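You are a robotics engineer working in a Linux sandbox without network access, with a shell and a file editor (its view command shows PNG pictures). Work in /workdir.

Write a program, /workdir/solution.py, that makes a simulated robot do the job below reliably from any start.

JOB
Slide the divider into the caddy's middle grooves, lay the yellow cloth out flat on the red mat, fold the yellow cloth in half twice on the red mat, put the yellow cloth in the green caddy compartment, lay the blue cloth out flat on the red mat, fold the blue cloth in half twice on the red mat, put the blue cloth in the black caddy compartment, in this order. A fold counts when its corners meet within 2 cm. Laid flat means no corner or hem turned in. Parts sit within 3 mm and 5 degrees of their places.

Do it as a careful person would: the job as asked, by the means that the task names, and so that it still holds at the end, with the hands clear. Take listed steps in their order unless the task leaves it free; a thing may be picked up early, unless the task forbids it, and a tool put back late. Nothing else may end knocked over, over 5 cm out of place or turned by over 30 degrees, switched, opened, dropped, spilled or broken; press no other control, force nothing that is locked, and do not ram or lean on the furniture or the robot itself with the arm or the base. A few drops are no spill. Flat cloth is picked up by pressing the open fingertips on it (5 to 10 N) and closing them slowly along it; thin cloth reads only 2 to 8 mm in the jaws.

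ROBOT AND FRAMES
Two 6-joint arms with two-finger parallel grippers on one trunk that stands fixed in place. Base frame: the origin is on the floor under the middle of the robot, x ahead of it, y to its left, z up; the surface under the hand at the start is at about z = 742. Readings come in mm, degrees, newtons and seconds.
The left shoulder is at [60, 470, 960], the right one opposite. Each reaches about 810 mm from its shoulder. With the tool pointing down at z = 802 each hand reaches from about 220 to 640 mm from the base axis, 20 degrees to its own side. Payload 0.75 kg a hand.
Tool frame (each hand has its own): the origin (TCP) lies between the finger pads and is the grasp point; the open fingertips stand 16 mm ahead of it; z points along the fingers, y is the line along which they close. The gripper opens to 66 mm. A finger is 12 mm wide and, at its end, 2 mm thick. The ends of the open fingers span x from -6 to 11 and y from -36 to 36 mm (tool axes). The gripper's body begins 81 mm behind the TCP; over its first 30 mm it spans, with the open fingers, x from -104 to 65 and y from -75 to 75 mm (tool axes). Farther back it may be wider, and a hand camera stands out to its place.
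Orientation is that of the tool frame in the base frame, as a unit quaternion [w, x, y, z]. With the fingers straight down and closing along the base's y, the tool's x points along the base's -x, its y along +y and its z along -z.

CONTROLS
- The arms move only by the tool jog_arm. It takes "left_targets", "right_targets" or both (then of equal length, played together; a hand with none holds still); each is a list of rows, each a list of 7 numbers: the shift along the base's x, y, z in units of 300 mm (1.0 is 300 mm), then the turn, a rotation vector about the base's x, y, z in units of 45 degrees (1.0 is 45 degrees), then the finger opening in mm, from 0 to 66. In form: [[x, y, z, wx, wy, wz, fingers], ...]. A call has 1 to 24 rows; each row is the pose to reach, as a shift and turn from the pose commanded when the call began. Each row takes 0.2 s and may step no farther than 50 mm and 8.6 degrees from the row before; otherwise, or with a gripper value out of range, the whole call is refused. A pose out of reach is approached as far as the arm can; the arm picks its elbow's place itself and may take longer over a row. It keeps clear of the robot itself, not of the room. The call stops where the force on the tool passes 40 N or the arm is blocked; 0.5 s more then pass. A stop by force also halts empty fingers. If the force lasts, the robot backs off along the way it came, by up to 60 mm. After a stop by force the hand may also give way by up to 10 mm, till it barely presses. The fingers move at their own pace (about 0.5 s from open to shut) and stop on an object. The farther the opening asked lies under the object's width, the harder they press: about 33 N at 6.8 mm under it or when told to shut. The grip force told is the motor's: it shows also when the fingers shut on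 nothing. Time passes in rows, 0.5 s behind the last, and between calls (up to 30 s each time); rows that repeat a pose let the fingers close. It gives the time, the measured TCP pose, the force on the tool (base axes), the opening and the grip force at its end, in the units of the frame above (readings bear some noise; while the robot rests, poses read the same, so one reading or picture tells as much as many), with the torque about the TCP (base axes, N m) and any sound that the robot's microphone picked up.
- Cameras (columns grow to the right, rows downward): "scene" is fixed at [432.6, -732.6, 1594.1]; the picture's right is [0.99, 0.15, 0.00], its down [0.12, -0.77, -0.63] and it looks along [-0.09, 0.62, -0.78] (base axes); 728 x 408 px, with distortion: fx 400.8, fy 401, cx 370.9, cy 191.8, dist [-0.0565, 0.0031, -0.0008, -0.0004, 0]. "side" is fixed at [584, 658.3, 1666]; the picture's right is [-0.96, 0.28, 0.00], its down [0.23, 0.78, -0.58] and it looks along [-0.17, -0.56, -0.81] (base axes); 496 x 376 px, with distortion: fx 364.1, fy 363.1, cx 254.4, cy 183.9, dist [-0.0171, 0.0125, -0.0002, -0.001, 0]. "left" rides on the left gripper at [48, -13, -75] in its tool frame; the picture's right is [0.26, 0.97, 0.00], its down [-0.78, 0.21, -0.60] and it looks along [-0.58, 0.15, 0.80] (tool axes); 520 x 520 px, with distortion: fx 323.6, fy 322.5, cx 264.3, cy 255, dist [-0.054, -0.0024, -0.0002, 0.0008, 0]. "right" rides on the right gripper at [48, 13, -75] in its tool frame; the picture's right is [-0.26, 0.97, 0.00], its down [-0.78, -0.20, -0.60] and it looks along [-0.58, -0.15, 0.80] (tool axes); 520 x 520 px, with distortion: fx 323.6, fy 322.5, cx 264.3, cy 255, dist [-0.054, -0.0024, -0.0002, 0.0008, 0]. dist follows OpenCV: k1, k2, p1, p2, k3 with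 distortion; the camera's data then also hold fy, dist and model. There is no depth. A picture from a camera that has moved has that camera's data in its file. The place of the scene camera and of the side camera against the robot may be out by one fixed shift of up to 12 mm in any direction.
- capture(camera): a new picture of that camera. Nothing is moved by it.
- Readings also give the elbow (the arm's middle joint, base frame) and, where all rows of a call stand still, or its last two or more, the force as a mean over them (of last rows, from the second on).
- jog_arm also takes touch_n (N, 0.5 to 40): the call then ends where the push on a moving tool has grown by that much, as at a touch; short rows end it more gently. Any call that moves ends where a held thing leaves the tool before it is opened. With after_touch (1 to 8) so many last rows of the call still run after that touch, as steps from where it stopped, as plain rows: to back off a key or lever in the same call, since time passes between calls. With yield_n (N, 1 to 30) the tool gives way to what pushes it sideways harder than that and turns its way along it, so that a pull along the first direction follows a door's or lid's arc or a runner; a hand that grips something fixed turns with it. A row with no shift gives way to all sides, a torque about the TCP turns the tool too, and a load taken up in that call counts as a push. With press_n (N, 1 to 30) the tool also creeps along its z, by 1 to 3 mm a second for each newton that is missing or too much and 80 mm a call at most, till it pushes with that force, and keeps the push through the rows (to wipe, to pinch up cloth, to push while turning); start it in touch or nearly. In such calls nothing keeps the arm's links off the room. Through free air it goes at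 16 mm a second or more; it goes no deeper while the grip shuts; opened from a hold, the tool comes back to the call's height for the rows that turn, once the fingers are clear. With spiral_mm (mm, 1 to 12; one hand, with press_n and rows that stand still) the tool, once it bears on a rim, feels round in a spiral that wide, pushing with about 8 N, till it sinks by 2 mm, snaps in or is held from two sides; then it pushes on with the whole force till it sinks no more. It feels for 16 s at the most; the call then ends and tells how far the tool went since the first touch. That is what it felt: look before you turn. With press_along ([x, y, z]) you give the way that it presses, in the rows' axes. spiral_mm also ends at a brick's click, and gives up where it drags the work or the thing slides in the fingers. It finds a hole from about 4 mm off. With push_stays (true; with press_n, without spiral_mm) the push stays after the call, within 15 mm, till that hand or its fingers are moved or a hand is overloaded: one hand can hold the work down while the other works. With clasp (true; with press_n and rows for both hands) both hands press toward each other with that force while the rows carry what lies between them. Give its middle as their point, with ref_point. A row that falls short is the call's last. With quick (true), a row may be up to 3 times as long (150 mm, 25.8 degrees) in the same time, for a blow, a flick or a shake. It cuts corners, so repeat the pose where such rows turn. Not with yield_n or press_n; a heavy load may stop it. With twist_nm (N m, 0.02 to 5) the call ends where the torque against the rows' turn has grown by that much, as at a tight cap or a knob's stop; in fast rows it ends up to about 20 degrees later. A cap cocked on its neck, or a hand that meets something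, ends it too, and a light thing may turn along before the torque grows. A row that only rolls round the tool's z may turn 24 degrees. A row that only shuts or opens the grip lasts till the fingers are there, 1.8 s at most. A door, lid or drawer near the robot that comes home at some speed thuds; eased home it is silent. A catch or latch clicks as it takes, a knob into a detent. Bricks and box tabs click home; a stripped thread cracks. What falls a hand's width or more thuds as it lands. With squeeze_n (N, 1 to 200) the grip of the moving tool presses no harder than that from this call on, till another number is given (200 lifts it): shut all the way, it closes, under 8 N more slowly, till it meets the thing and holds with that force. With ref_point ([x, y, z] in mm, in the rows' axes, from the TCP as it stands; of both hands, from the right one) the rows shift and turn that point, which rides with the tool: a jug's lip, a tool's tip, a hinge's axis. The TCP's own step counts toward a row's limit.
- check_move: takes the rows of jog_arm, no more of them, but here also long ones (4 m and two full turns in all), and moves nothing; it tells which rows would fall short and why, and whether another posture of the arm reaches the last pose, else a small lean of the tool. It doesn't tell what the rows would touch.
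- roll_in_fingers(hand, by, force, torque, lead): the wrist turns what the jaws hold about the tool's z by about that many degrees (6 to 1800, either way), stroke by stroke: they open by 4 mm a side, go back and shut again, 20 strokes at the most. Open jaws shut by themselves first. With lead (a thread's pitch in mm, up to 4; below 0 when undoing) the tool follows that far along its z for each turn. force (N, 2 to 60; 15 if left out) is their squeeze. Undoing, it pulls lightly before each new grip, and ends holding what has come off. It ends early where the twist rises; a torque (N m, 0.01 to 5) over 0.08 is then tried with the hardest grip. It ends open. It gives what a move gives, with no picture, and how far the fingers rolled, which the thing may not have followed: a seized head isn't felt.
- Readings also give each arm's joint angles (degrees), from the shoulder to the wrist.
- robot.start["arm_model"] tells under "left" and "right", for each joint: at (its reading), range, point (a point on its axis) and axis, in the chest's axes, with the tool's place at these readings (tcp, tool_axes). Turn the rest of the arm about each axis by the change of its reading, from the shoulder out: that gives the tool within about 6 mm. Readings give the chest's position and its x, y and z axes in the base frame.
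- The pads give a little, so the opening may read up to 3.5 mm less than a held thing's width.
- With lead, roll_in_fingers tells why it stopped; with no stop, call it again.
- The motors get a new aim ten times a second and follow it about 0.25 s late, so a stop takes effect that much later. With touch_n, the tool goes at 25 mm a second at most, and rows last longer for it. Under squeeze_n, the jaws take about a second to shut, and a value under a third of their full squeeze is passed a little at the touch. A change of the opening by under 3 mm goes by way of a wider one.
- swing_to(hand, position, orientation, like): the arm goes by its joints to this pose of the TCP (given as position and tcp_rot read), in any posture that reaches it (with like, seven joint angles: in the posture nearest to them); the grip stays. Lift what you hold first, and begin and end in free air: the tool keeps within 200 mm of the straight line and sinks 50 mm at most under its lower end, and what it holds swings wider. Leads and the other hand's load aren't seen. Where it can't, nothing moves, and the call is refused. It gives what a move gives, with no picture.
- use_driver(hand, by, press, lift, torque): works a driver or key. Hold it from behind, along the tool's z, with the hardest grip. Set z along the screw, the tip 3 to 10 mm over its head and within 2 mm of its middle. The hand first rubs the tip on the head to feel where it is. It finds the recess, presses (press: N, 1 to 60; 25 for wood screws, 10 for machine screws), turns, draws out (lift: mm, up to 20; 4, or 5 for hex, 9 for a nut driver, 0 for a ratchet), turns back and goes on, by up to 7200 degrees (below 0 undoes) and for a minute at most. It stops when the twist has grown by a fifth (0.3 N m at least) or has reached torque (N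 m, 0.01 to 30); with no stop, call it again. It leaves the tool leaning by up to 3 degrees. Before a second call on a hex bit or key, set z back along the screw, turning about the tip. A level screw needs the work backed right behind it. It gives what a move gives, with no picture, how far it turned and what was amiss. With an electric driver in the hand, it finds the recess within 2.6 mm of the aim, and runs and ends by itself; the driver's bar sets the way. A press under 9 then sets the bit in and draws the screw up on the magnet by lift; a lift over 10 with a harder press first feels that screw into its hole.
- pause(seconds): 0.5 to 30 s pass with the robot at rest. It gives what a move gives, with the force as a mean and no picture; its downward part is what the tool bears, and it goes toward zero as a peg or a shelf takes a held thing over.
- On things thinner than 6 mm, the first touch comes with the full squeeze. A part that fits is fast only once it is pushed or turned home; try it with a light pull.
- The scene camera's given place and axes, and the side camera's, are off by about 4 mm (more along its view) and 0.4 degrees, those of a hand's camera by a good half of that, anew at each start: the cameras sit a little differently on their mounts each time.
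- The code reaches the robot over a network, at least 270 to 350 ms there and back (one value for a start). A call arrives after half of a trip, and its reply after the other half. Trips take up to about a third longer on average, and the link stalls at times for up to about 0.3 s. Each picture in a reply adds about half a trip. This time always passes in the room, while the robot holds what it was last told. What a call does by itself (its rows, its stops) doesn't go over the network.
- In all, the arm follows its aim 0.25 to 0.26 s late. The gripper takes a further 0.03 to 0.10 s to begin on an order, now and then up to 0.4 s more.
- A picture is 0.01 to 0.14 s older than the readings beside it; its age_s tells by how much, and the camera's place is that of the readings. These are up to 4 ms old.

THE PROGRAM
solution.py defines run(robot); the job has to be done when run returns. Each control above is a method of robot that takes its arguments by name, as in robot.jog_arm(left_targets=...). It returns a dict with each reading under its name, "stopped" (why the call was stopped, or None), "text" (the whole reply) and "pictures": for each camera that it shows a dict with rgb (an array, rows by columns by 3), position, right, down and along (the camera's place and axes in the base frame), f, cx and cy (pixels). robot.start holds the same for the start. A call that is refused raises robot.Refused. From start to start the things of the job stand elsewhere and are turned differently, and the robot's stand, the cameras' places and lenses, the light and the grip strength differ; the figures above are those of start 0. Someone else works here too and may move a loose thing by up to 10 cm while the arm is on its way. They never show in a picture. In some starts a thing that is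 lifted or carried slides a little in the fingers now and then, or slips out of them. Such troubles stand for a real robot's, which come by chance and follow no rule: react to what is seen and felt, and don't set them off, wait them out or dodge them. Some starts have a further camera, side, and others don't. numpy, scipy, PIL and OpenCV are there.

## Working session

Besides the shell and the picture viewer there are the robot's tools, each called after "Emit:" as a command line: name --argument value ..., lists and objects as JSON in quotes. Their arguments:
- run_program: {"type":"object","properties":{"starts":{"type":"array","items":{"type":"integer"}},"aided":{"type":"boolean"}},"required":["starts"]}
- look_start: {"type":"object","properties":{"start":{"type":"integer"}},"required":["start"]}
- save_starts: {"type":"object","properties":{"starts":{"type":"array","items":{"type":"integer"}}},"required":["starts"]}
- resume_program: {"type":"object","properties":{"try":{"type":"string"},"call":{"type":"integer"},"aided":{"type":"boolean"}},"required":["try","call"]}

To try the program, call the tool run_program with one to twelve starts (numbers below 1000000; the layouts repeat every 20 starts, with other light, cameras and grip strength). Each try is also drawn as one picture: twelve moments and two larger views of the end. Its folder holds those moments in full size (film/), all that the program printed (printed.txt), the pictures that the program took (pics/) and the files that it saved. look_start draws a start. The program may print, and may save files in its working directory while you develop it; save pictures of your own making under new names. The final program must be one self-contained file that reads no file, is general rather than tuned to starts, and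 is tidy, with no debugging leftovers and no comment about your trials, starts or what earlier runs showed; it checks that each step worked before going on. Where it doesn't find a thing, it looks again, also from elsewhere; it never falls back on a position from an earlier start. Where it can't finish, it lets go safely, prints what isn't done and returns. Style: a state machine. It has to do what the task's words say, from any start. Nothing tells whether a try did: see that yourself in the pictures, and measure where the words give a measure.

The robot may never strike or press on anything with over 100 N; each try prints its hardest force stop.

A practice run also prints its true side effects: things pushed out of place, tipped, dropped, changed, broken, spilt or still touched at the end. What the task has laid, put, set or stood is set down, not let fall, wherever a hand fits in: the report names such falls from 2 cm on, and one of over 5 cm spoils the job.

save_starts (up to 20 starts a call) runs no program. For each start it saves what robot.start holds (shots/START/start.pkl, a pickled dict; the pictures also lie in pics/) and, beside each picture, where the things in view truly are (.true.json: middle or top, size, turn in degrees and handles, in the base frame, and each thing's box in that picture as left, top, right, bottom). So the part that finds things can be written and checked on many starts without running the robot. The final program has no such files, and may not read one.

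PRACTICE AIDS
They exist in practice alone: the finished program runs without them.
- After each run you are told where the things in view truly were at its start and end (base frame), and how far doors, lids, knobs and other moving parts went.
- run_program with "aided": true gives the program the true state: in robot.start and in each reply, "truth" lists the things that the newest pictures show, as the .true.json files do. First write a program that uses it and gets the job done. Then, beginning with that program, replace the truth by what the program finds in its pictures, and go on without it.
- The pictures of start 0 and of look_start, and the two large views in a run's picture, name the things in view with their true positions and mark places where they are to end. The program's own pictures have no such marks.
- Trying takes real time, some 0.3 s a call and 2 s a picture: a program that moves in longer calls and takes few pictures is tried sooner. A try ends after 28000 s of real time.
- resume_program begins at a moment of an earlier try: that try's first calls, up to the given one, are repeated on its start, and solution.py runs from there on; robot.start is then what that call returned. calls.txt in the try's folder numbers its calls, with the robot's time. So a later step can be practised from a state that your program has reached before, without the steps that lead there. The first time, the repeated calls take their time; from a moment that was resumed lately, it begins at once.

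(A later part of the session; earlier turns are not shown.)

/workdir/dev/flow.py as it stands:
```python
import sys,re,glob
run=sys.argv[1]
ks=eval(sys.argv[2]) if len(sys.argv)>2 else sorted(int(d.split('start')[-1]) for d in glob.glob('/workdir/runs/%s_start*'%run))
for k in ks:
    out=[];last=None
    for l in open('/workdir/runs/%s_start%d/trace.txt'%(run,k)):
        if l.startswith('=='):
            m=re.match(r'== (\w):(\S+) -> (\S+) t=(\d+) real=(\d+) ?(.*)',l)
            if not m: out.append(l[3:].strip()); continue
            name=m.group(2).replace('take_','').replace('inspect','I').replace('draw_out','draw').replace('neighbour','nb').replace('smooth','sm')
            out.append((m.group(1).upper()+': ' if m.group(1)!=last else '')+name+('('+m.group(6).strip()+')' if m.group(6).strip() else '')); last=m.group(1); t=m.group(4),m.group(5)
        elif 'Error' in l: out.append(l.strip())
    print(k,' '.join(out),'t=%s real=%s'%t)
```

```bash
cd /workdir; cat src/d1_cloth_sight.py src/e3_divider_job.py
```

```text
# ---------------------------------------------------------------- the cloth as seen from above

class Chart:
    """Where a cloth lies, from several views, on a grid of millimetres in the mat's frame."""

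    LOW = np.array([-270, -222])
    HIGH = np.array([330, 520])

    def __init__(self, mat, colour, views, z=MAT_Z + 1.5):
        self.mat = mat
        local = np.stack(np.meshgrid(*map(np.arange, self.LOW, self.HIGH), indexing="ij"), axis=-1)
        points = np.concatenate([mat.world(local), np.full((*local.shape[:2], 1), z)], axis=-1)
        on_mat = (np.abs(local) < MAT_HALF - 2).all(axis=-1)
        cloth_votes, bare_votes = np.zeros((2, *on_mat.shape))
        for view in views:
            seen = view.colours_at(points)
            cloth = self.cloth_in(seen, colour)
            other = seen.is_blue() if colour == "yellow" else seen.is_yellow()
            bare = ~cloth & (seen.is_mat() | other | (seen.is_table() & ~on_mat))
            weight = view.sharpness_at(points)
            cloth_votes += weight * cloth
            bare_votes += weight * bare
        self.bare = bare_votes * 1.5 > cloth_votes
        self.mask = ndimage.binary_fill_holes(largest_part(morph(cloth_votes > bare_votes * 1.5, cv2.MORPH_OPEN, 2)))
        self.area = int(self.mask.sum())
        self.middle = mat.world(np.argwhere(self.mask).mean(axis=0) + self.LOW) if self.area else None

    @staticmethod
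    def cloth_in(seen, colour):
        if colour == "yellow":
            core = morph(seen.is_yellow(), cv2.MORPH_OPEN, 2)
            return morph(core, cv2.MORPH_DILATE, 4) & (seen.blue < -0.55) & (seen.bright > 25)
        core = morph(morph(seen.is_blue(), cv2.MORPH_OPEN, 2), cv2.MORPH_CLOSE, 11) & ~seen.is_mat()
        rim = morph(core, cv2.MORPH_DILATE, 4) & morph(seen.is_mat(), cv2.MORPH_DILATE, 6)
        return core | (rim & (seen.red < 0.28) & (seen.bright > 50))

    def cells(self, xy):
        return np.moveaxis(self.mat.local(xy) - self.LOW, -1, 0)

    def covers(self, xy):
        return ndimage.map_coordinates(self.mask, self.cells(np.atleast_2d(xy)), order=0)

    def is_bare(self, xy):
        return ndimage.map_coordinates(self.bare, self.cells(np.atleast_2d(xy)), order=0)

    def has_left(self, earlier):
        """Whether the cloth has gone from where an earlier chart showed it."""
        return (morph(earlier.mask, cv2.MORPH_ERODE, 15) & self.bare).sum() > 1200

    def outline(self):
        """Points a millimetre apart, anticlockwise, and whether bare ground is seen next to each."""
        contour = max(cv2.findContours(self.mask.astype(np.uint8), cv2.RETR_EXTERNAL, cv2.CHAIN_APPROX_NONE)[0], key=len)
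        points = self.mat.world(contour[:, 0, ::-1] + self.LOW)
        if cv2.contourArea(points.astype(np.float32), oriented=True) < 0:
            points = points[::-1]
        points = ndimage.gaussian_filter1d(points, 1.5, axis=0, mode="wrap")
        points = np.vstack([points, points[:1]])
        run = np.r_[0, np.cumsum(np.linalg.norm(np.diff(points, axis=0), axis=1))]
        points = np.column_stack([np.interp(np.arange(run[-1]), run, points[:, k]) for k in (0, 1)])
        along = np.roll(points, -3, axis=0) - np.roll(points, 3, axis=0)
        outward = along[:, ::-1] * [1, -1] / np.linalg.norm(along, axis=1, keepdims=True)
        return points + 0.5 * outward, self.is_bare(points + 6 * outward)

    def corners(self, reach=38):
        """The outline's corners, judged by so many millimetres of it on either side."""
        points, free = self.outline()
        arm = round(0.57 * reach)
        ahead, behind = np.roll(points, -arm, axis=0) - points, points - np.roll(points, arm, axis=0)
        bend = wrap(np.degrees(np.arctan2(ahead[:, 1], ahead[:, 0]) - np.arctan2(behind[:, 1], behind[:, 0])))
        peaks = np.nonzero((bend > 35) & (bend == ndimage.maximum_filter1d(bend, 2 * arm + 1, mode="wrap")))[0]
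        return [Corner(np.roll(points, -k, axis=0), np.roll(free, -k), reach) for k in peaks]


def fit_line(points):
    middle = points.mean(axis=0)
    way = np.linalg.svd(points - middle, full_matrices=False)[2][0]
    way = way * np.sign(way @ (points[-1] - points[0]))
    return middle, way, float(np.std((points - middle) @ left_of(way)))


def meeting(point, way, other_point, other_way):
    return point + way * ((other_point - point) @ left_of(other_way)) / (way @ left_of(other_way) + 1e-9)


class Corner:
    """A point of the outline with the two edges that leave it; the cloth lies to the left of the first."""

    def __init__(self, points, free, reach):
        self.reach = reach
        sides = points, np.roll(points[::-1], 1, axis=0)
        lines = [fit_line(side[3 + reach // 16:reach]) for side in sides]
        self.edges = [line[1] for line in lines]
        self.angle = (heading(self.edges[1]) - heading(self.edges[0])) % 360
        crossing = meeting(*lines[0][:2], *lines[1][:2])
        self.bluntness = length(crossing - points[0]) + lines[0][2] + lines[1][2]
        self.tip = crossing if length(crossing - points[0]) < 7 else points[0]
        self.inward = toward(heading(self.edges[0]) + self.angle / 2)
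        self.free = float(np.r_[free[:reach], free[-reach:]].mean())
        self.runs = [self.straight_run(side) for side in sides]

    @staticmethod
    def straight_run(side):
        """The farthest point to which the outline keeps near a straight line."""
        end = 30
        for k in range(35, min(len(side) // 2, 420), 5):
            if np.abs((side[:k] - side[0]) @ left_of(unit(side[k] - side[0]))).max() > 4 + 0.025 * k:
                break
            end = k
        return side[end]

    @property
    def doubt(self):
        """Near zero for a true corner of the cloth that lies flat."""
        return abs(self.angle - 90) / 20 + self.bluntness / 4 + 4 * (1 - self.free)


class Quad:
    """The four-sided figure nearest to a cloth's outline; side k runs anticlockwise from corner k."""

    def __init__(self, chart):
        points, free = chart.outline()
        box = cv2.boxPoints(cv2.minAreaRect(points.astype(np.float32))).astype(float)
        if cv2.contourArea(box.astype(np.float32), oriented=True) < 0:
            box = box[::-1]
        lines = [self.side_near(points, start, end) for start, end in zip(box, np.roll(box, -1, axis=0))]
        corners = np.array([meeting(*lines[k - 1], *lines[k]) for k in range(4)])
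        self.corners = np.roll(corners, -int(np.argmin(corners[:, 0] + np.roll(corners[:, 0], -1))), axis=0)
        self.edges = np.roll(self.corners, -1, axis=0) - self.corners
        self.sides = np.linalg.norm(self.edges, axis=1)
        self.middles = self.corners + self.edges / 2
        self.missing = np.linalg.norm(points - self.corners[:, None], axis=2).min(axis=1)
        depths = [(points - corner) @ left_of(unit(edge)) for corner, edge in zip(self.corners, self.edges)]
        self.ragged = float(np.abs(np.min(depths, axis=0)).max())
        between = np.linalg.norm(points - self.corners[:, None], axis=2).min(axis=0) > 35
        self.wavy = float(np.abs(np.min(depths, axis=0))[between].max(initial=0))
        self.free = float(free.mean())

    @staticmethod
    def side_near(points, start, end):
        way = unit(end - start)
        share, depth = (points - start) @ way / length(end - start), (points - start) @ left_of(way)
        near = (np.abs(share - 0.5) < 0.42) & (depth < min(0.4 * depth.max(), 0.4 * length(end - start)))
        return fit_line(points[near])[:2] if near.sum() > 10 else (start, way)


class Folded:
    """A folded cloth's four tips, numbered like a Quad's corners, and the middles of its edges."""

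    def __init__(self, chart):
        points, free = chart.outline()
        (x, y), self.size, angle = cv2.minAreaRect(points.astype(np.float32))
        ways = [toward(wrap(angle, 90) + 135 + 90 * k) for k in range(4)]
        places = [int(np.argmax(points @ way)) for way in ways]
        self.tips = points[places]
        self.sides = np.linalg.norm(np.roll(self.tips, -1, axis=0) - self.tips, axis=1)
        self.middles, self.inwards, self.bulges = [], [], []
        for start, end in zip(places, np.roll(places, -1)):
            edge = np.roll(points, -start, axis=0)[:(end - start) % len(points) + 1]
            along = unit(edge[-1] - edge[0])
            self.middles.append(edge[np.argmin(np.abs((edge - (edge[0] + edge[-1]) / 2) @ along))])
            self.inwards.append(left_of(along))
            self.bulges.append(float(np.abs((edge - edge[0]) @ left_of(along)).max()))
        self.free = float(free.mean())


# ---------------------------------------------------------------- the work on the divider

def see_caddy(rig, mat, near=None, attempt=0):
    """Look over the caddy's side of the table. Gives the caddy, or None, and the pictures."""
    middle = (near.origin if near else mat.world([0, -400])) + 50 * min(attempt, 1) * toward(120 * attempt)
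    views = []
    for offset, z, yaw, lean in (((-65, 95), 1080, 0, -18), ((0, -15), 1060, 90, -15)):
        rig.untangle("right")
        rig.move({"right": Pose(at(middle + offset, z), yaw, lean * toward(yaw))})
        views.append(rig.look("right", mat))
    return Caddy.find(views, near), views


class DividerJob(Machine):
    FIRST = "find"
    LIMITS = dict(find=8, grasp=6, carry=8, insert=6, reseat=5, check=6)
    SEAT = Divider.TOP - Divider.HEIGHT
    DEPTH = 17.0
    NUDGES = ((0, 0), (-4, 0), (-3, 2.5), (-3, -2.5), (-7, 0), (3, 0))

    def __init__(self, rig, mat):
        self.rig, self.mat, self.arm = rig, mat, rig.arms["right"]
        self.caddy = self.divider = self.green_side = None
        self.off_middle, self.depth, self.pitch = 0.0, self.DEPTH, 0.0

    def survey(self, rough):
        """Place the divider from two views across it. Gives the views."""
        yaw = 45 + wrap(rough.yaw + 45, 180)
        views = []
        for tilt in (14, 38):
            self.rig.move({"right": self.arm.aiming(at(rough.origin, rough.TOP), yaw, tilt, 260)})
            views.append(self.rig.look("right", self.mat))
        level = Divider.search(views[:1]).fitted(views[:1], share=0.3)
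        self.divider = level and level.fitted(views, level=False, share=0.75)
        return views

    def is_in_place(self):
        divider, caddy = self.divider, self.caddy
        return (length(divider.origin - caddy.origin) < 5 and abs(divider.rise) < 5
                and abs(wrap(divider.yaw - caddy.yaw - 90, 180)) < 2.5 and abs(divider.slope) < 2.5)

    def holding(self, gap, height, tilt):
        """The pose that has the divider's lower end so far from its groove's back and above the seat."""
        yaw = 90 + wrap(self.caddy.yaw, 180)
        along = toward(yaw)
        nudge = np.dot(self.NUDGES[max(self.visits["insert"] - 1, 0)], [along, left_of(along)])
        corner = at(self.caddy.origin + nudge - along * (Caddy.HALF[1] - Caddy.WALL - gap), self.SEAT + height)
        lever = at(along * (Divider.HALF[0] + self.off_middle), Divider.HEIGHT - self.depth)
        return Pose(corner + turn(tilt * at(-left_of(along), 0)) @ lever, yaw, (self.pitch + tilt) * along, 0)

    def shut(self):
        """Gives whether the fingers, told to shut, hold the divider."""
        self.rig.jog({"right": [self.rig.read("right").but(grip=0)] * 3}, squeeze_n=40)
        return self.rig.holds("right") and 2 < self.rig.opening("right") < 9

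    def still_held(self):
        return self.rig.holds("right") and self.rig.opening("right") > 2 or self.shut()

    def look_at_grip(self):
        """Note how far the divider has slid in the fingers. Gives the view."""
        view = self.rig.look("right")
        depth = Divider.in_fingers(view, self.rig.pose("right"))
        if depth is not None and depth < self.depth - 4:
            self.depth = depth
        return view

    def lift(self, height):
        """Go straight up, making up for the arm's lag as it turns from sinking to rising."""
        now = self.rig.pose("right")
        lag = 7 * toward(self.arm.radial(now.position))
        return self.rig.move({"right": [now.but(by=at(lag, 12)), now.but(by=at(lag, height + 8))]}, step=16)

    def open_and_rise(self):
        now = self.rig.pose("right")
        self.rig.move({"right": [now.but(grip=36)] * 2})
        self.lift(70)

    def settle(self, pose, step):
        """Go to a pose, and again until the arm's lag across the divider is made up. Gives whether it went well."""
        for _ in range(4):
            if self.rig.move({"right": pose}, step=step) or not self.still_held():
                return False
            if abs((self.rig.pose("right").tip - pose.tip) @ pose.matrix[:, 1]) < 1.4:
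                break
        return True

    def press_down(self):
        self.rig.jog({"right": [self.rig.read("right")] * 10}, press_n=7, press_along=[0, 0, -1])

    def is_down(self):
        self.look_at_grip()
        return self.rig.pose("right").position[2] + self.depth < Divider.TOP + 8

    def wiggle(self):
        """Press while working the divider from side to side toward the groove of its lower end."""
        now = self.rig.read("right")
        along = toward(now.yaw)
        shifts = [(0, 0)] * 2 + [(-9, 9)] * 3 + [(-11, -9)] * 3 + [(-11, 9)] * 3 + [(-4, 0)] * 3
        self.rig.jog({"right": [now.but(by=at(np.dot(shift, [along, left_of(along)]), 0)) for shift in shifts]},
                     press_n=5, press_along=[0, 0, -1])
        self.press_down()

    # -- states

    def find(self):
        self.rig.move({"right": self.rig.pose("right").but(grip=OPEN)})
        caddy, views = see_caddy(self.rig, self.mat, self.caddy, self.visits["find"] - 1)
        rough = Divider.search(views + [self.rig.look("scene")])
        if caddy is None or rough.origin[0] < 230:
            return "find"
        self.caddy, self.green_side = caddy, max((1, -1), key=lambda side: caddy.greenness(views, side))
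        self.survey(rough)
        if self.divider is None or self.divider.rise < -15:
            return "find"
        return "done" if self.is_in_place() else "grasp"

    def grasp(self):
        rig, divider = self.rig, self.divider
        yaw = 45 + wrap(divider.yaw - 45, 180)
        slope = divider.slope * (toward(yaw) @ divider.axes[0]) * (abs(divider.slope) > 2)
        top = divider.TOP + divider.rise * (abs(divider.rise) > 2.5)
        pose = Pose(at(divider.origin, top), yaw, slope * toward(yaw), 36)
        pose = pose.but(by=self.DEPTH * pose.matrix[:, 2])
        if rig.move({"right": pose.but(by=95 * UP, grip=OPEN)}):
            return "find"
        again = divider.fitted([rig.look("right")])
        if again is None or length(again.origin - divider.origin) > 7:
            return "find"
        if any(rig.move({"right": pose.but(by=height * UP)}, step=25) for height in (42, 14, 5, 0)) or not self.shut():
            self.open_and_rise()
            return "find"
        now = rig.pose("right")
        self.off_middle = (now.position - pose.position)[:2] @ toward(yaw)
        self.depth = self.DEPTH + pose.position[2] - now.position[2]
        self.pitch = (now.lean - pose.lean) @ toward(yaw)
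        return "carry"

    def carry(self):
        """Take the divider over the caddy, and look there where the caddy now stands."""
        rig = self.rig
        self.lift(62)
        if not self.still_held():
            return "find"
        rig.move({"right": self.holding(-80, 72, 0)}, step=30)
        if not self.still_held():
            return "find"
        view, now = self.look_at_grip(), rig.pose("right")
        view.blank_out(now.position + np.array([(x, y, z) for x in (-100, 50) for y in (-5, 5)
                                                for z in (-self.DEPTH, 55 - self.depth)]) @ now.matrix.T)
        again = self.caddy.fitted([view])
        if again is None or length(again.origin - self.caddy.origin) > 5:
            self.caddy = see_caddy(rig, self.mat, self.caddy)[0] or self.caddy
        rig.move({"right": [self.holding(12, 84, 3), self.holding(9, 66, 7)]}, step=30)
        return "insert" if self.still_held() else "find"

    def insert(self):
        """Set one end into its groove, level the divider into the other, and press it home."""
        rig = self.rig
        self.look_at_grip()
        for gap, height in ((6, 56), (4.5, 48)):
            rig.move({"right": self.holding(gap, height, 7)}, step=12)
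        if (self.settle(self.holding(4.5, 42, 7), 12) and not rig.move({"right": self.holding(4, 27, 7)}, step=6)
                and not rig.move({"right": self.holding(1, 27, 4.5)}, step=4) and self.settle(self.holding(0.5, 26, 4.5), 4)
                and not rig.move({"right": [self.holding(0.5, 23, 2), self.holding(1, 8, 0)]}, step=4)):
            self.press_down()
            if self.still_held() and not self.is_down():
                self.wiggle()
        if not self.still_held():
            return "find"
        if not self.is_down():
            return "reseat"
        self.open_and_rise()
        return "check"

    def reseat(self):
        """Stand the divider on the mat, which levels it, and take a full grip of it again."""
        rig = self.rig
        self.lift(50)
        now = rig.pose("right")
        pose = Pose(at(self.mat.world([-70, -90]), MAT_Z + Divider.HEIGHT - self.DEPTH), now.yaw, grip=0)
        rig.move({"right": [pose.but(by=(now.position - pose.position) * UP), pose.but(by=45 * UP)]}, step=30)
        rig.move({"right": pose.but(by=(self.DEPTH - self.depth) * UP)}, step=10)
        if not self.still_held():
            return "find"
        self.press_down()
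        before = rig.pose("right")
        pose = pose.but(position=at(before.position, pose.position[2]), grip=12)
        rig.move({"right": [before.but(grip=12), pose]}, step=6)
        rig.move({"right": pose})
        if not self.shut():
            return "find"
        now = rig.pose("right")
        self.off_middle += (now.position - before.position)[:2] @ toward(now.yaw)
        self.depth, self.pitch = MAT_Z + Divider.HEIGHT - now.position[2], now.lean @ toward(now.yaw)
        return "carry"

    def check(self):
        views = self.survey(Divider([*self.caddy.origin, self.caddy.yaw + 90, 0, 0]))
        self.caddy = self.caddy.fitted(views) or self.caddy
        return "done" if self.divider and self.is_in_place() else "find"
```

```bash
cd /workdir/dev; cat t18.py; python3 flow.py 026 2>/dev/null | sed 's/np.float64//g' | grep -i "check_once" | cut -c1-260 | head -30; python3 flow.py 023 2>/dev/null | sed 's/np.float64//g' | cut -c1-900 | head -14
```

```text
import sys; sys.path.insert(0,'/workdir/dev')
from charts import *
# t18.py RUN "[starts]" : rectified hem before the pinch (whole length)
ims=[]
for run_no,ks in eval(sys.argv[1]):
  for k in ks:
    run='/workdir/runs/%s_start%d'%(run_no,k); C=caps(run); mat=mat_of(run)
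    for c,p,r in C:
        if re.search(r'take_hem1 (take_hem\.)?look',r['tag']):
            st=r['tag'][0]; col='yellow' if st=='y' else 'blue'
            once=[(c2,hand_view(p2,r2,c2)) for c2,p2,r2 in C if r2['tag'].startswith(st+':check_once1 ') and 'closeup' not in r2['tag'] and c2 in HANDS]
            h=Folded(Chart(mat,col,[v for _,v in once])).middles[1]
            for view in (dict(once)['right'],hand_view(p,r,c)):
                g=np.stack(np.meshgrid(np.arange(28,-14,-0.36),np.arange(165,-165,-0.36),indexing='ij'),-1)[...,::-1]+h
                pts=np.concatenate([g,np.full((*g.shape[:2],1),743.)],-1)
                px=view.project(pts.reshape(-1,3)).astype(np.float32).reshape(*pts.shape[:2],2)
                im=np.clip(cv2.remap(view.rgb,px,None,cv2.INTER_CUBIC)[...,::-1]*1.2,0,255).astype(np.uint8).copy()
                cv2.line(im,(5,im.shape[0]-5),(5,im.shape[0]-5-int(10/0.36)),(255,255,255),2)
                cv2.putText(im,str(k),(12,im.shape[0]-6),0,0.6,(0,255,0),2); ims.append(im)
grid(ims,2,'/workdir/pics/o.png')
180 D: find_mat1 find1 grasp1 carry1 insert1 check1 check1 Y: I1(24k [156 172 161 141] m46 r24) any1(([-98.0, 218.0], 1.2)) draw1 tail1((0.9, -0.1, 309)) nb1 I2(58k [236 204 226 293] m21 r38) sm1 I3(66k [215 255 327 242] m30 r45) unroll1 I4(87k [290 294 302 29
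184 D: find_mat1 find1 grasp1 carry1 insert1 check1 check1 Y: I1(24k [161 173 167 145] m49 r24) any1(([-99.0, 219.0], 1.2)) draw1 tail1((1.1, -0.1, 303)) nb1 I2(76k [297 259 289 263] m10 r9) sm1 I3(79k [301 267 293 260] m10 r13) unroll1 I4(87k [298 297 296 296
185 D: find_mat1 find1 grasp1 carry1 insert1 check1 check1 Y: I1(24k [162 186 166 144] m53 r25) any1(([-98.0, 218.0], 1.4)) draw1 tail1((0.7, -0.1, 302)) nb1 I2(73k [261 252 301 273] m12 r17) sm1 I3(72k [254 244 322 269] m25 r27) unroll1 I4(87k [295 299 298 29
186 D: find_mat1 find1 grasp1 carry1 insert1 check1 check1 B: I1(27k [178 143 127 191] m24 r30) any1(([73.0, 250.0], 0.7)) draw1 tail1((1.9, -0.3, 339)) nb1 I2(74k [299 256 285 252] m6 r16) sm1 I3(76k [297 263 293 254] m8 r7) unroll1 I4(87k [296 297 297 295] m
187 D: find_mat1 find1 grasp1 carry1 insert1 check1 check1 B: I1(27k [170 156 117 190] m22 r30) any1(([73.0, 250.0], 0.7)) draw1 tail1((2.2, -0.4, 340)) nb1 I2(74k [330 250 238 276] m35 r47) sm1 I3(74k [291 262 296 250] m12 r9) unroll1 I4(86k [293 295 299 294]
189 D: find_mat1 find1 grasp1 carry1 insert1 check1 check1 B: I1(28k [165 138 149 215] m30 r28) any1(([73.0, 250.0], 0.5)) draw1 tail1((2.7, -0.3, 335)) nb1 I2(72k [298 248 285 252] m6 r19) sm1 I3(76k [295 260 294 262] m14 r9) unroll1 I4(88k [297 297 298 296] 
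190 D: find_mat1 find1 grasp1 carry1 insert1 check1 check1 B: I1(27k [170 153 118 194] m22 r29) any1(([73.0, 250.0], 0.7)) draw1 tail1((2.3, 0.0, 339)) nb1 I2(74k [292 254 289 258] m5 r11) sm1 I3(74k [287 253 296 263] m13 r9) unroll1 I4(86k [294 294 299 294] m
143 D: find_mat1 find1 grasp1 carry1 insert1 check1 check1 B: I1(28k [174 154 113 194] m28 r30) any1(([73.0, 249.0], 0.6)) draw1 tail1((2.1, -0.0, 337)) nb1 I2(76k [296 264 291 255] m8 r10) sm1 I3(78k [292 275 297 259] m12 r8) unroll1 I4(87k [295 295 299 297] m5 r4 l20@2) fold_once1((20, 8)) check_once1(45.2k [137 293 158 299] b[ 5  7  7 13] [[139.0, 153.0], [152.0, 151.0]]) bare_hem1 hem1(((0.09), 1.8)) fold_twice1 check_twice1(26.4k [186 127 234  68] b[18  6 47  9]) peel1((8.0, 179)) draw2 tail2(None) comb1 tail3(None) draw3 tail4(None) comb2 tail5(None) draw4 tail6((1.1, 1.3, 189)) comb3 tail7((3.1, 1.3, 199)) I5(22k [114 174 106 202] m12 r22) any2(([60.0, 87.0], 1.1)) draw5 tail8((2.1, 1.1, 248)) comb4 tail9((1.9, -0.1, 265)) draw6 tail10((2.0, 0.7, 326)) nb2 I6(70k [282 254 265 263] m16 r14) sm2 CLOCK I7 t=683 real=2743
144 D: find_mat1 find1 grasp1 carry1 insert1 reseat1 carry2 insert2 reseat2 carry3 insert3 check1 check1 Y: I1(25k [161 179 170 146] m51 r25) any1(([-97.0, 219.0], 0.5)) draw1 tail1((1.7, 0.9, 313)) nb1 I2(37k [187 365 180 114] m16 r36) any2(([-83.0, 135.0], 3.3)) I3(37k [187 366 182 114] m16 r36) any3(([156.0, -161.0], 2.8)) draw2 tail2((5.1, 1.4, 291)) comb1 tail3((5.6, 1.6, 299)) draw3 tail4((0.9, 0.2, 298)) nb2 I4(65k [249 334 233 213] m42 r43) sm1 I5(58k [244 205 205 292] m31 r39) sm2 I6(57k [273 197 174 304] m52 r39) sm3 I7(52k [243 223 195 241] m19 r28) sm4 I8(52k [245 215 196 246] m22 r34) any4(([-191.0, -76.0], 3.0)) draw4 tail5((2.7, 1.6, 181)) comb2 tail6((2.0, 1.7, 181)) draw5 tail7((1.4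, 0.4, 234)) comb3 tail8((2.5, 1.3, 264)) draw6 tail9((1.6, 2.7, 237)) comb4 tail10((1.7, 2.6, 237)) CLOCK I9 t=683 real=2639
145 D: find_mat1 find1 grasp1 carry1 insert1 check1 check1 Y: I1(24k [157 179 172 141] m52 r25) any1(([-98.0, 220.0], 0.9)) draw1 tail1((1.4, 1.0, 311)) nb1 I2(34k [209  76 295 239] m30 r70) any2(([-9.0, 144.0], 0.7)) draw2 tail2((1.2, 0.7, 235)) comb1 tail3((5.0, 1.9, 265)) draw3 tail4((1.3, 0.8, 332)) nb2 I3(66k [267 289 252 204] m48 r33) sm1 I4(71k [271 263 298 244] m17 r13) unroll1 I5(86k [292 294 298 296] m12 r8 l137@1) pull1 I6(87k [297 295 295 297] m12 r8 l107@2) free_corner1((2, 'along')) I7(84k [302 281 282 301] m13 r10 l185@2) pull2 I8(86k [300 293 287 299] m12 r9 l134@2) unroll2 I9(86k [297 295 293 295] m11 r7 l79@2) pull3 I10(87k [300 297 292 297] m11 r8 l98@2) sm2 I11(76k [297 256 292 262] m14 r14) unroll3 I12(87k [299 296 297 296] m13 r9 l135@2) free_corner2((2, 'along')) I13(82k [304 278 274 301] m14 r11) pull4 I14(86k [299 291 291 297] m13 r10 l171@2) free_corner3((2, 'al
146 D: find_mat1 find1 grasp1 carry1 insert1 check1 check1 Y: I1(24k [243 154 107 162] m33 r29) any1(([-98.0, 218.0], 1.3)) draw1 tail1((1.6, 0.8, 323)) nb1 I2(78k [313 283 266 264] m17 r18) sm1 I3(77k [301 263 292 258] m3 r13) unroll1 I4(88k [299 296 295 299] m7 r5 l51@0) fold_once1((20, 8)) check_once1(43.8k [141 293 139 301] b[3 7 5 4] [[141.0, 133.0], [153.0, 134.0]]) bare_hem1 hem1(((0.42), 1.7)) check_once2(42.0k [113 283 132 296] b[ 3 32  4 21] [[114.0, 130.0], [123.0, 148.0]]) bare_hem2 hem2(((0.59), 1.3)) check_once3(41.7k [108 281 134 295] b[ 4 34  4 24] [[107.0, 133.0], [119.0, 148.0]]) bare_hem3 hem3(((0.04), 1.5)) fold_twice1 check_twice1(26.7k [202 135 171  99] b[19 31 19 24]) peel1(None) draw2 tail2((1.3, 0.2, 239)) comb1 tail3((2.6, 1.0, 261)) draw3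 tail4((1.4, 0.3, 237)) comb2 tail5((2.3, 0.1, 292)) nb2 draw4 tail6((3.0, 1.0, 278)) comb3 tail7((3.9, 0.3, 327)) draw5 CLOC
147 D: find_mat1 find1 grasp1 carry1 insert1 check1 check1 Y: I1(24k [161 174 168 144] m50 r24) any1(([-97.0, 219.0], 1.0)) draw1 tail1((1.7, 1.2, 308)) nb1 I2(36k [237  59 306 241] m33 r65) any2(([2.0, 180.0], 1.3)) draw2 tail2((0.5, 0.4, 354)) nb2 I3(69k [295 236 253 268] m15 r24) sm1 I4(73k [281 251 297 262] m8 r7) unroll1 I5(87k [296 293 298 297] m9 r7 l53@1) pull1 I6(87k [298 296 295 297] m8 r6 l39@1) fold_once1((16, 2)) check_once1(44.9k [136 299 146 300] b[4 6 2 9] [[136.0, 145.0], [146.0, 152.0]]) bare_hem1 hem1(((0.0), 1.6)) fold_twice1 check_twice1(22.4k [136 151 127 143] b[ 3  6 13 11]) peel1((0.8, 19)) draw3 tail3((0.9, -0.2, 291)) nb3 I7(66k [254 274 246 243] m39 r30) sm2 I8(63k [219 265 311 205] m32 r31) unroll2 CLOCK I9 t=687 real=2501
148 D: find_mat1 find1 grasp1 carry1 insert1 check1 check1 Y: I1(25k [161 178 168 145] m49 r24) any1(([-97.0, 219.0], 0.9)) draw1 tail1((2.0, 0.9, 314)) nb1 I2(72k [342 262 207 262] m29 r46) sm1 I3(76k [290 251 296 275] m10 r7) unroll1 I4(88k [297 298 298 296] m4 r3 l4@1) pull1 I5(88k [299 297 297 298] m4 r3 l4@3) fold_once1((12, 2)) check_once1(44.5k [138 297 144 298] b[3 7 3 4] [[136.0, 142.0], [153.0, 129.0]]) bare_hem1 hem1(((0.47), 1.5)) check_once2(43.2k [144 273 132 300] b[16  7  3 15] [[142.0, 131.0], [155.0, 144.0]]) peel1((1.3, 27)) draw2 tail2((1.2, -0.1, 286)) nb2 I6(28k [166 333 161 116] m37 r32) any2(([209.0, 117.0], 1.3)) draw3 tail3(None) comb1 tail4(None) draw4 tail5(None) comb2 tail6((3.3, 1.4, 208)) draw5 tail7((2.5, 1.0, 164)) comb3 tail8((1.2, -0.2, 192)) CLOCK draw6 t=692 real=2776
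149 D: find_mat1 find1 grasp1 carry1 insert1 check1 check1 Y: I1(25k [164 171 168 147] m47 r24) any1(([-97.0, 220.0], 1.0)) draw1 tail1((2.2, 0.2, 324)) nb1 I2(72k [297 248 236 286] m21 r24) sm1 I3(74k [290 271 289 248] m11 r10) unroll1 I4(86k [294 294 296 297] m8 r6 l44@1) pull1 I5(87k [296 297 294 296] m7 r5 l31@1) fold_once1((20, 2)) I6(36k [134 245 144 291] m20 r13) any2(([-98.0, -108.0], 1.8)) draw2 tail2((1.1, 1.2, 180)) comb1 tail3((3.6, 1.4, 246)) draw3 tail4((0.9, 0.2, 235)) comb2 tail5((1.6, 0.7, 226)) draw4 I7(26k [129 278  91 243] m18 r22) any3(([7.0, -30.0], 2.1)) draw5 tail6((1.1, 0.1, 175)) comb3 tail7((2.0, 0.6, 197)) draw6 tail8((1.3, 0.7, 285)) comb4 tail9((1.0, -0.2, 339)) nb2 I8(76k [276 244 295 293] m11 r8) sm2 I9(74k [288 274 295 244] m17 r12) unroll2 CLOCK I10 t=686 real=2814
150 D: find_mat1 find1 grasp1 carry1 insert1 check1 check1 B: I1(28k [179 143 127 195] m24 r28) any1(([73.0, 249.0], 0.6)) draw1 tail1((3.9, 1.5, 334)) comb1 tail2((2.3, 0.6, 322)) nb1 I2(70k [281 225 291 271] m13 r12) sm1 I3(71k [287 233 291 268] m12 r12) unroll1 I4(87k [295 293 299 295] m10 r7 l86@2) pull1 I5(88k [298 298 298 299] m10 r7 l83@2) free_corner1((2, 'along')) I6(83k [305 277 274 306] m13 r12 l271@2) pull2 I7(87k [303 292 286 301] m13 r10 l215@2) unroll2 I8(87k [300 298 289 296] m10 r7 l101@2) free_corner2((2, 'across')) I9(80k [303 271 266 300] m7 r6) pull3 I10(86k [303 293 282 299] m9 r7 l92@2) sm2 I11(78k [298 278 292 259] m11 r7) unroll3 I12(88k [297 296 299 296] m9 r6 l65@2) pull4 I13(88k [295 298 298 296] m10 r7 l77@2) free_corner3((2, 'along')) I14(85k [300 286 285 300] m8 r5 l48@2) pull5 I15(87k [298 295 292 297] m9 r6 l72@2) free_corner4((2, 'along')) I16(85k [302 2
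151 D: find_mat1 find1 grasp1 carry1 insert1 check1 check1 B: I1(28k [171 140 149 210] m27 r27) any1(([73.0, 249.0], 0.6)) draw1 tail1((2.4, 0.7, 339)) nb1 I2(71k [303 267 269 240] m19 r13) sm1 I3(75k [295 263 294 252] m11 r12) unroll1 I4(87k [294 294 299 295] m10 r7 l70@0) fold_once1((12, 14)) check_once1(42.6k [132 296 141 302] b[ 2  8  3 41] [[131.0, 157.0], [148.0, 144.0]]) bare_hem1 hem1(((0.04), 1.3)) fold_twice1 check_twice1(21.8k [143 144 137 151] b[5 5 5 6]) peel1((4.0, 27)) draw2 tail2((1.8, 0.1, 299)) nb2 I5(74k [294 250 281 272] m14 r9) sm2 I6(75k [288 269 296 250] m10 r7) unroll2 I7(87k [292 297 300 293] m15 r11 l236@0) free_corner1((0, 'along')) I8(83k [274 298 307 282] m17 r14 l348@0) pull1 I9(86k [284 295 300 296] m12 r9 l170@0) unroll3 I10(87k [292 296 301 298] m14 r10 l185@0) free_corner2((0, 'across')) I11(81k [264 301 309 271] m11 r9) pull2 I12(82k [273 296 300 285] m
152 D: find_mat1 find1 grasp1 carry1 insert1 check1 check1 B: I1(27k [178 140 128 197] m26 r29) any1(([73.0, 249.0], 0.6)) draw1 tail1((2.4, 0.8, 340)) comb1 tail2((1.6, 0.1, 339)) nb1 I2(73k [297 234 280 271] m16 r12) sm1 I3(74k [290 246 292 269] m11 r16) unroll1 I4(87k [296 296 295 299] m10 r7 l63@2) fold_once1((20, 14)) check_once1(43.6k [128 293 145 302] b[ 3 11  4  5] [[136.0, 146.0], [143.0, 145.0]]) bare_hem1 hem1(((0.67), 1.5)) check_once2(42.5k [122 291 145 300] b[ 2 18  2  9] [[126.0, 146.0], [131.0, 149.0]]) bare_hem2 hem2(((0.34), 1.1)) fold_twice1 check_twice1(26.5k [183 117 142 134] b[35  3 20 20]) peel1((3.9, 5)) I5(46k [208 169 201 247] m18 r27) any2(([-36.0, 108.0], 1.2)) draw2 tail3((4.4, 1.5, 276)) comb2 tail4((5.8, 1.4, 324)) draw3 tail5((6.2, 1.5, 315)) comb3 tail6((6.0, 1.4, 317)) draw4 tail7((6.1, 1.5, 296)) comb4 tail8((6.3, 1.5, 324)) CLOCK I6 t=688 real=2600
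153 D: find_mat1 find1 grasp1 carry1 insert1 check1 check1 B: I1(27k [177 142 127 192] m24 r29) any1(([73.0, 250.0], 0.7)) draw1 tail1((4.4, 1.1, 332)) comb1 tail2((3.3, 0.9, 301)) draw2 tail3((2.0, 0.3, 334)) nb1 I2(69k [315 240 251 253] m30 r22) sm1 I3(74k [282 271 301 241] m13 r15) unroll1 I4(87k [293 298 298 295] m11 r8 l94@2) free_corner1((2, 'along')) I5(84k [297 285 285 299] m11 r8 l175@2) pull1 I6(87k [298 295 292 298] m10 r7 l88@2) free_corner2((2, 'along')) I7(83k [301 278 281 302] m11 r9 l191@2) pull2 I8(85k [304 288 280 302] m10 r7 l160@2) unroll2 I9(87k [300 298 287 297] m10 r7 l73@2) pull3 I10(88k [301 299 291 299] m10 r7 l87@2) free_corner3((2, 'along')) I11(84k [302 278 285 304] m9 r8 l131@2) pull4 I12(87k [303 291 288 301] m9 r6 l109@2) fold_once1((16, 8)) check_once1(43.6k [130 297 141 302] b[ 2 11  2  4] [[136.0, 93.0], [145.0, 111.0]]) bare_hem1 hem1(((0.0), 1.5)) fol
154 D: find_mat1 find1 grasp1 carry1 insert1 check1 check1 B: I1(28k [171 140 148 210] m27 r27) any1(([73.0, 249.0], 0.6)) draw1 tail1((3.1, 1.4, 344)) comb1 tail2((2.3, 1.0, 336)) draw2 tail3((2.3, 1.0, 341)) nb1 I2(74k [293 255 289 258] m7 r6) sm1 I3(78k [280 277 301 262] m13 r12) unroll1 I4(87k [294 296 298 296] m11 r7 l84@2) free_corner1((2, 'along')) I5(84k [299 284 286 299] m13 r9 l185@2) pull1 I6(87k [298 296 292 298] m11 r8 l94@2) free_corner2((2, 'along')) I7(84k [301 281 280 303] m12 r9 l185@2) pull2 I8(86k [302 294 285 299] m13 r9 l179@2) unroll2 I9(87k [299 297 289 297] m10 r7 l82@2) free_corner3((2, 'along')) I10(85k [302 286 283 301] m12 r9 l186@2) pull3 I11(87k [302 295 288 299] m12 r9 l159@2) fold_once1((12, 8)) check_once1(43.9k [138 294 145 297] b[4 7 3 3] [[137.0, 131.0], [147.0, 149.0]]) bare_hem1 hem1(((0.27), 1.8)) fold_twice1 check_twice1(24.5k [171 125 134 139] b[
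```

```bash
cd /workdir/dev; python3 flow.py 026 2>/dev/null | sed 's/np.float64//g' | grep -o "^[0-9]* \|check_once[0-9]*([^)]*)" | tr '\n' ' '; rm -f ../pics/o.png; python3 t18.py "[('026',[180,184,185,186,187,189,190]),('023',[143,146,147,148,151,153])]"
```

```text
180  check_once1(44.9k [145 298 140 300] b[4 6 3 4] [[145.0, 83.0], [150.0, 147.0]]) 181  182  183  184  check_once1(44.4k [142 291 140 302] b[4 6 4 5] [[139.0, 168.0], [153.0, 122.0]]) check_once2(43.5k [148 284 112 302] b[ 8 33  3 12] [[146.0, 168.0], [157.0, 124.0]]) 185  check_once1(44.0k [142 295 143 301] b[3 5 3 3] [[141.0, 143.0], [154.0, 138.0]]) check_once2(43.2k [147 268 125 300] b[17 20  4 13] [[147.0, 123.0], [163.0, 137.0]]) 186  check_once1(44.8k [152 293 135 297] b[17 10  2 13] [[154.0, 141.0], [163.0, 145.0]]) 187  check_once1(44.6k [142 295 146 300] b[4 4 4 4] [[140.0, 144.0], [150.0, 145.0]]) 188  189  check_once1(43.7k [132 298 144 301] b[2 9 3 3] [[132.0, 148.0], [148.0, 147.0]]) 190  check_once1(44.3k [136 295 146 300] b[2 7 5 3] [[137.0, 146.0], [149.0, 147.0]]) 191  
```

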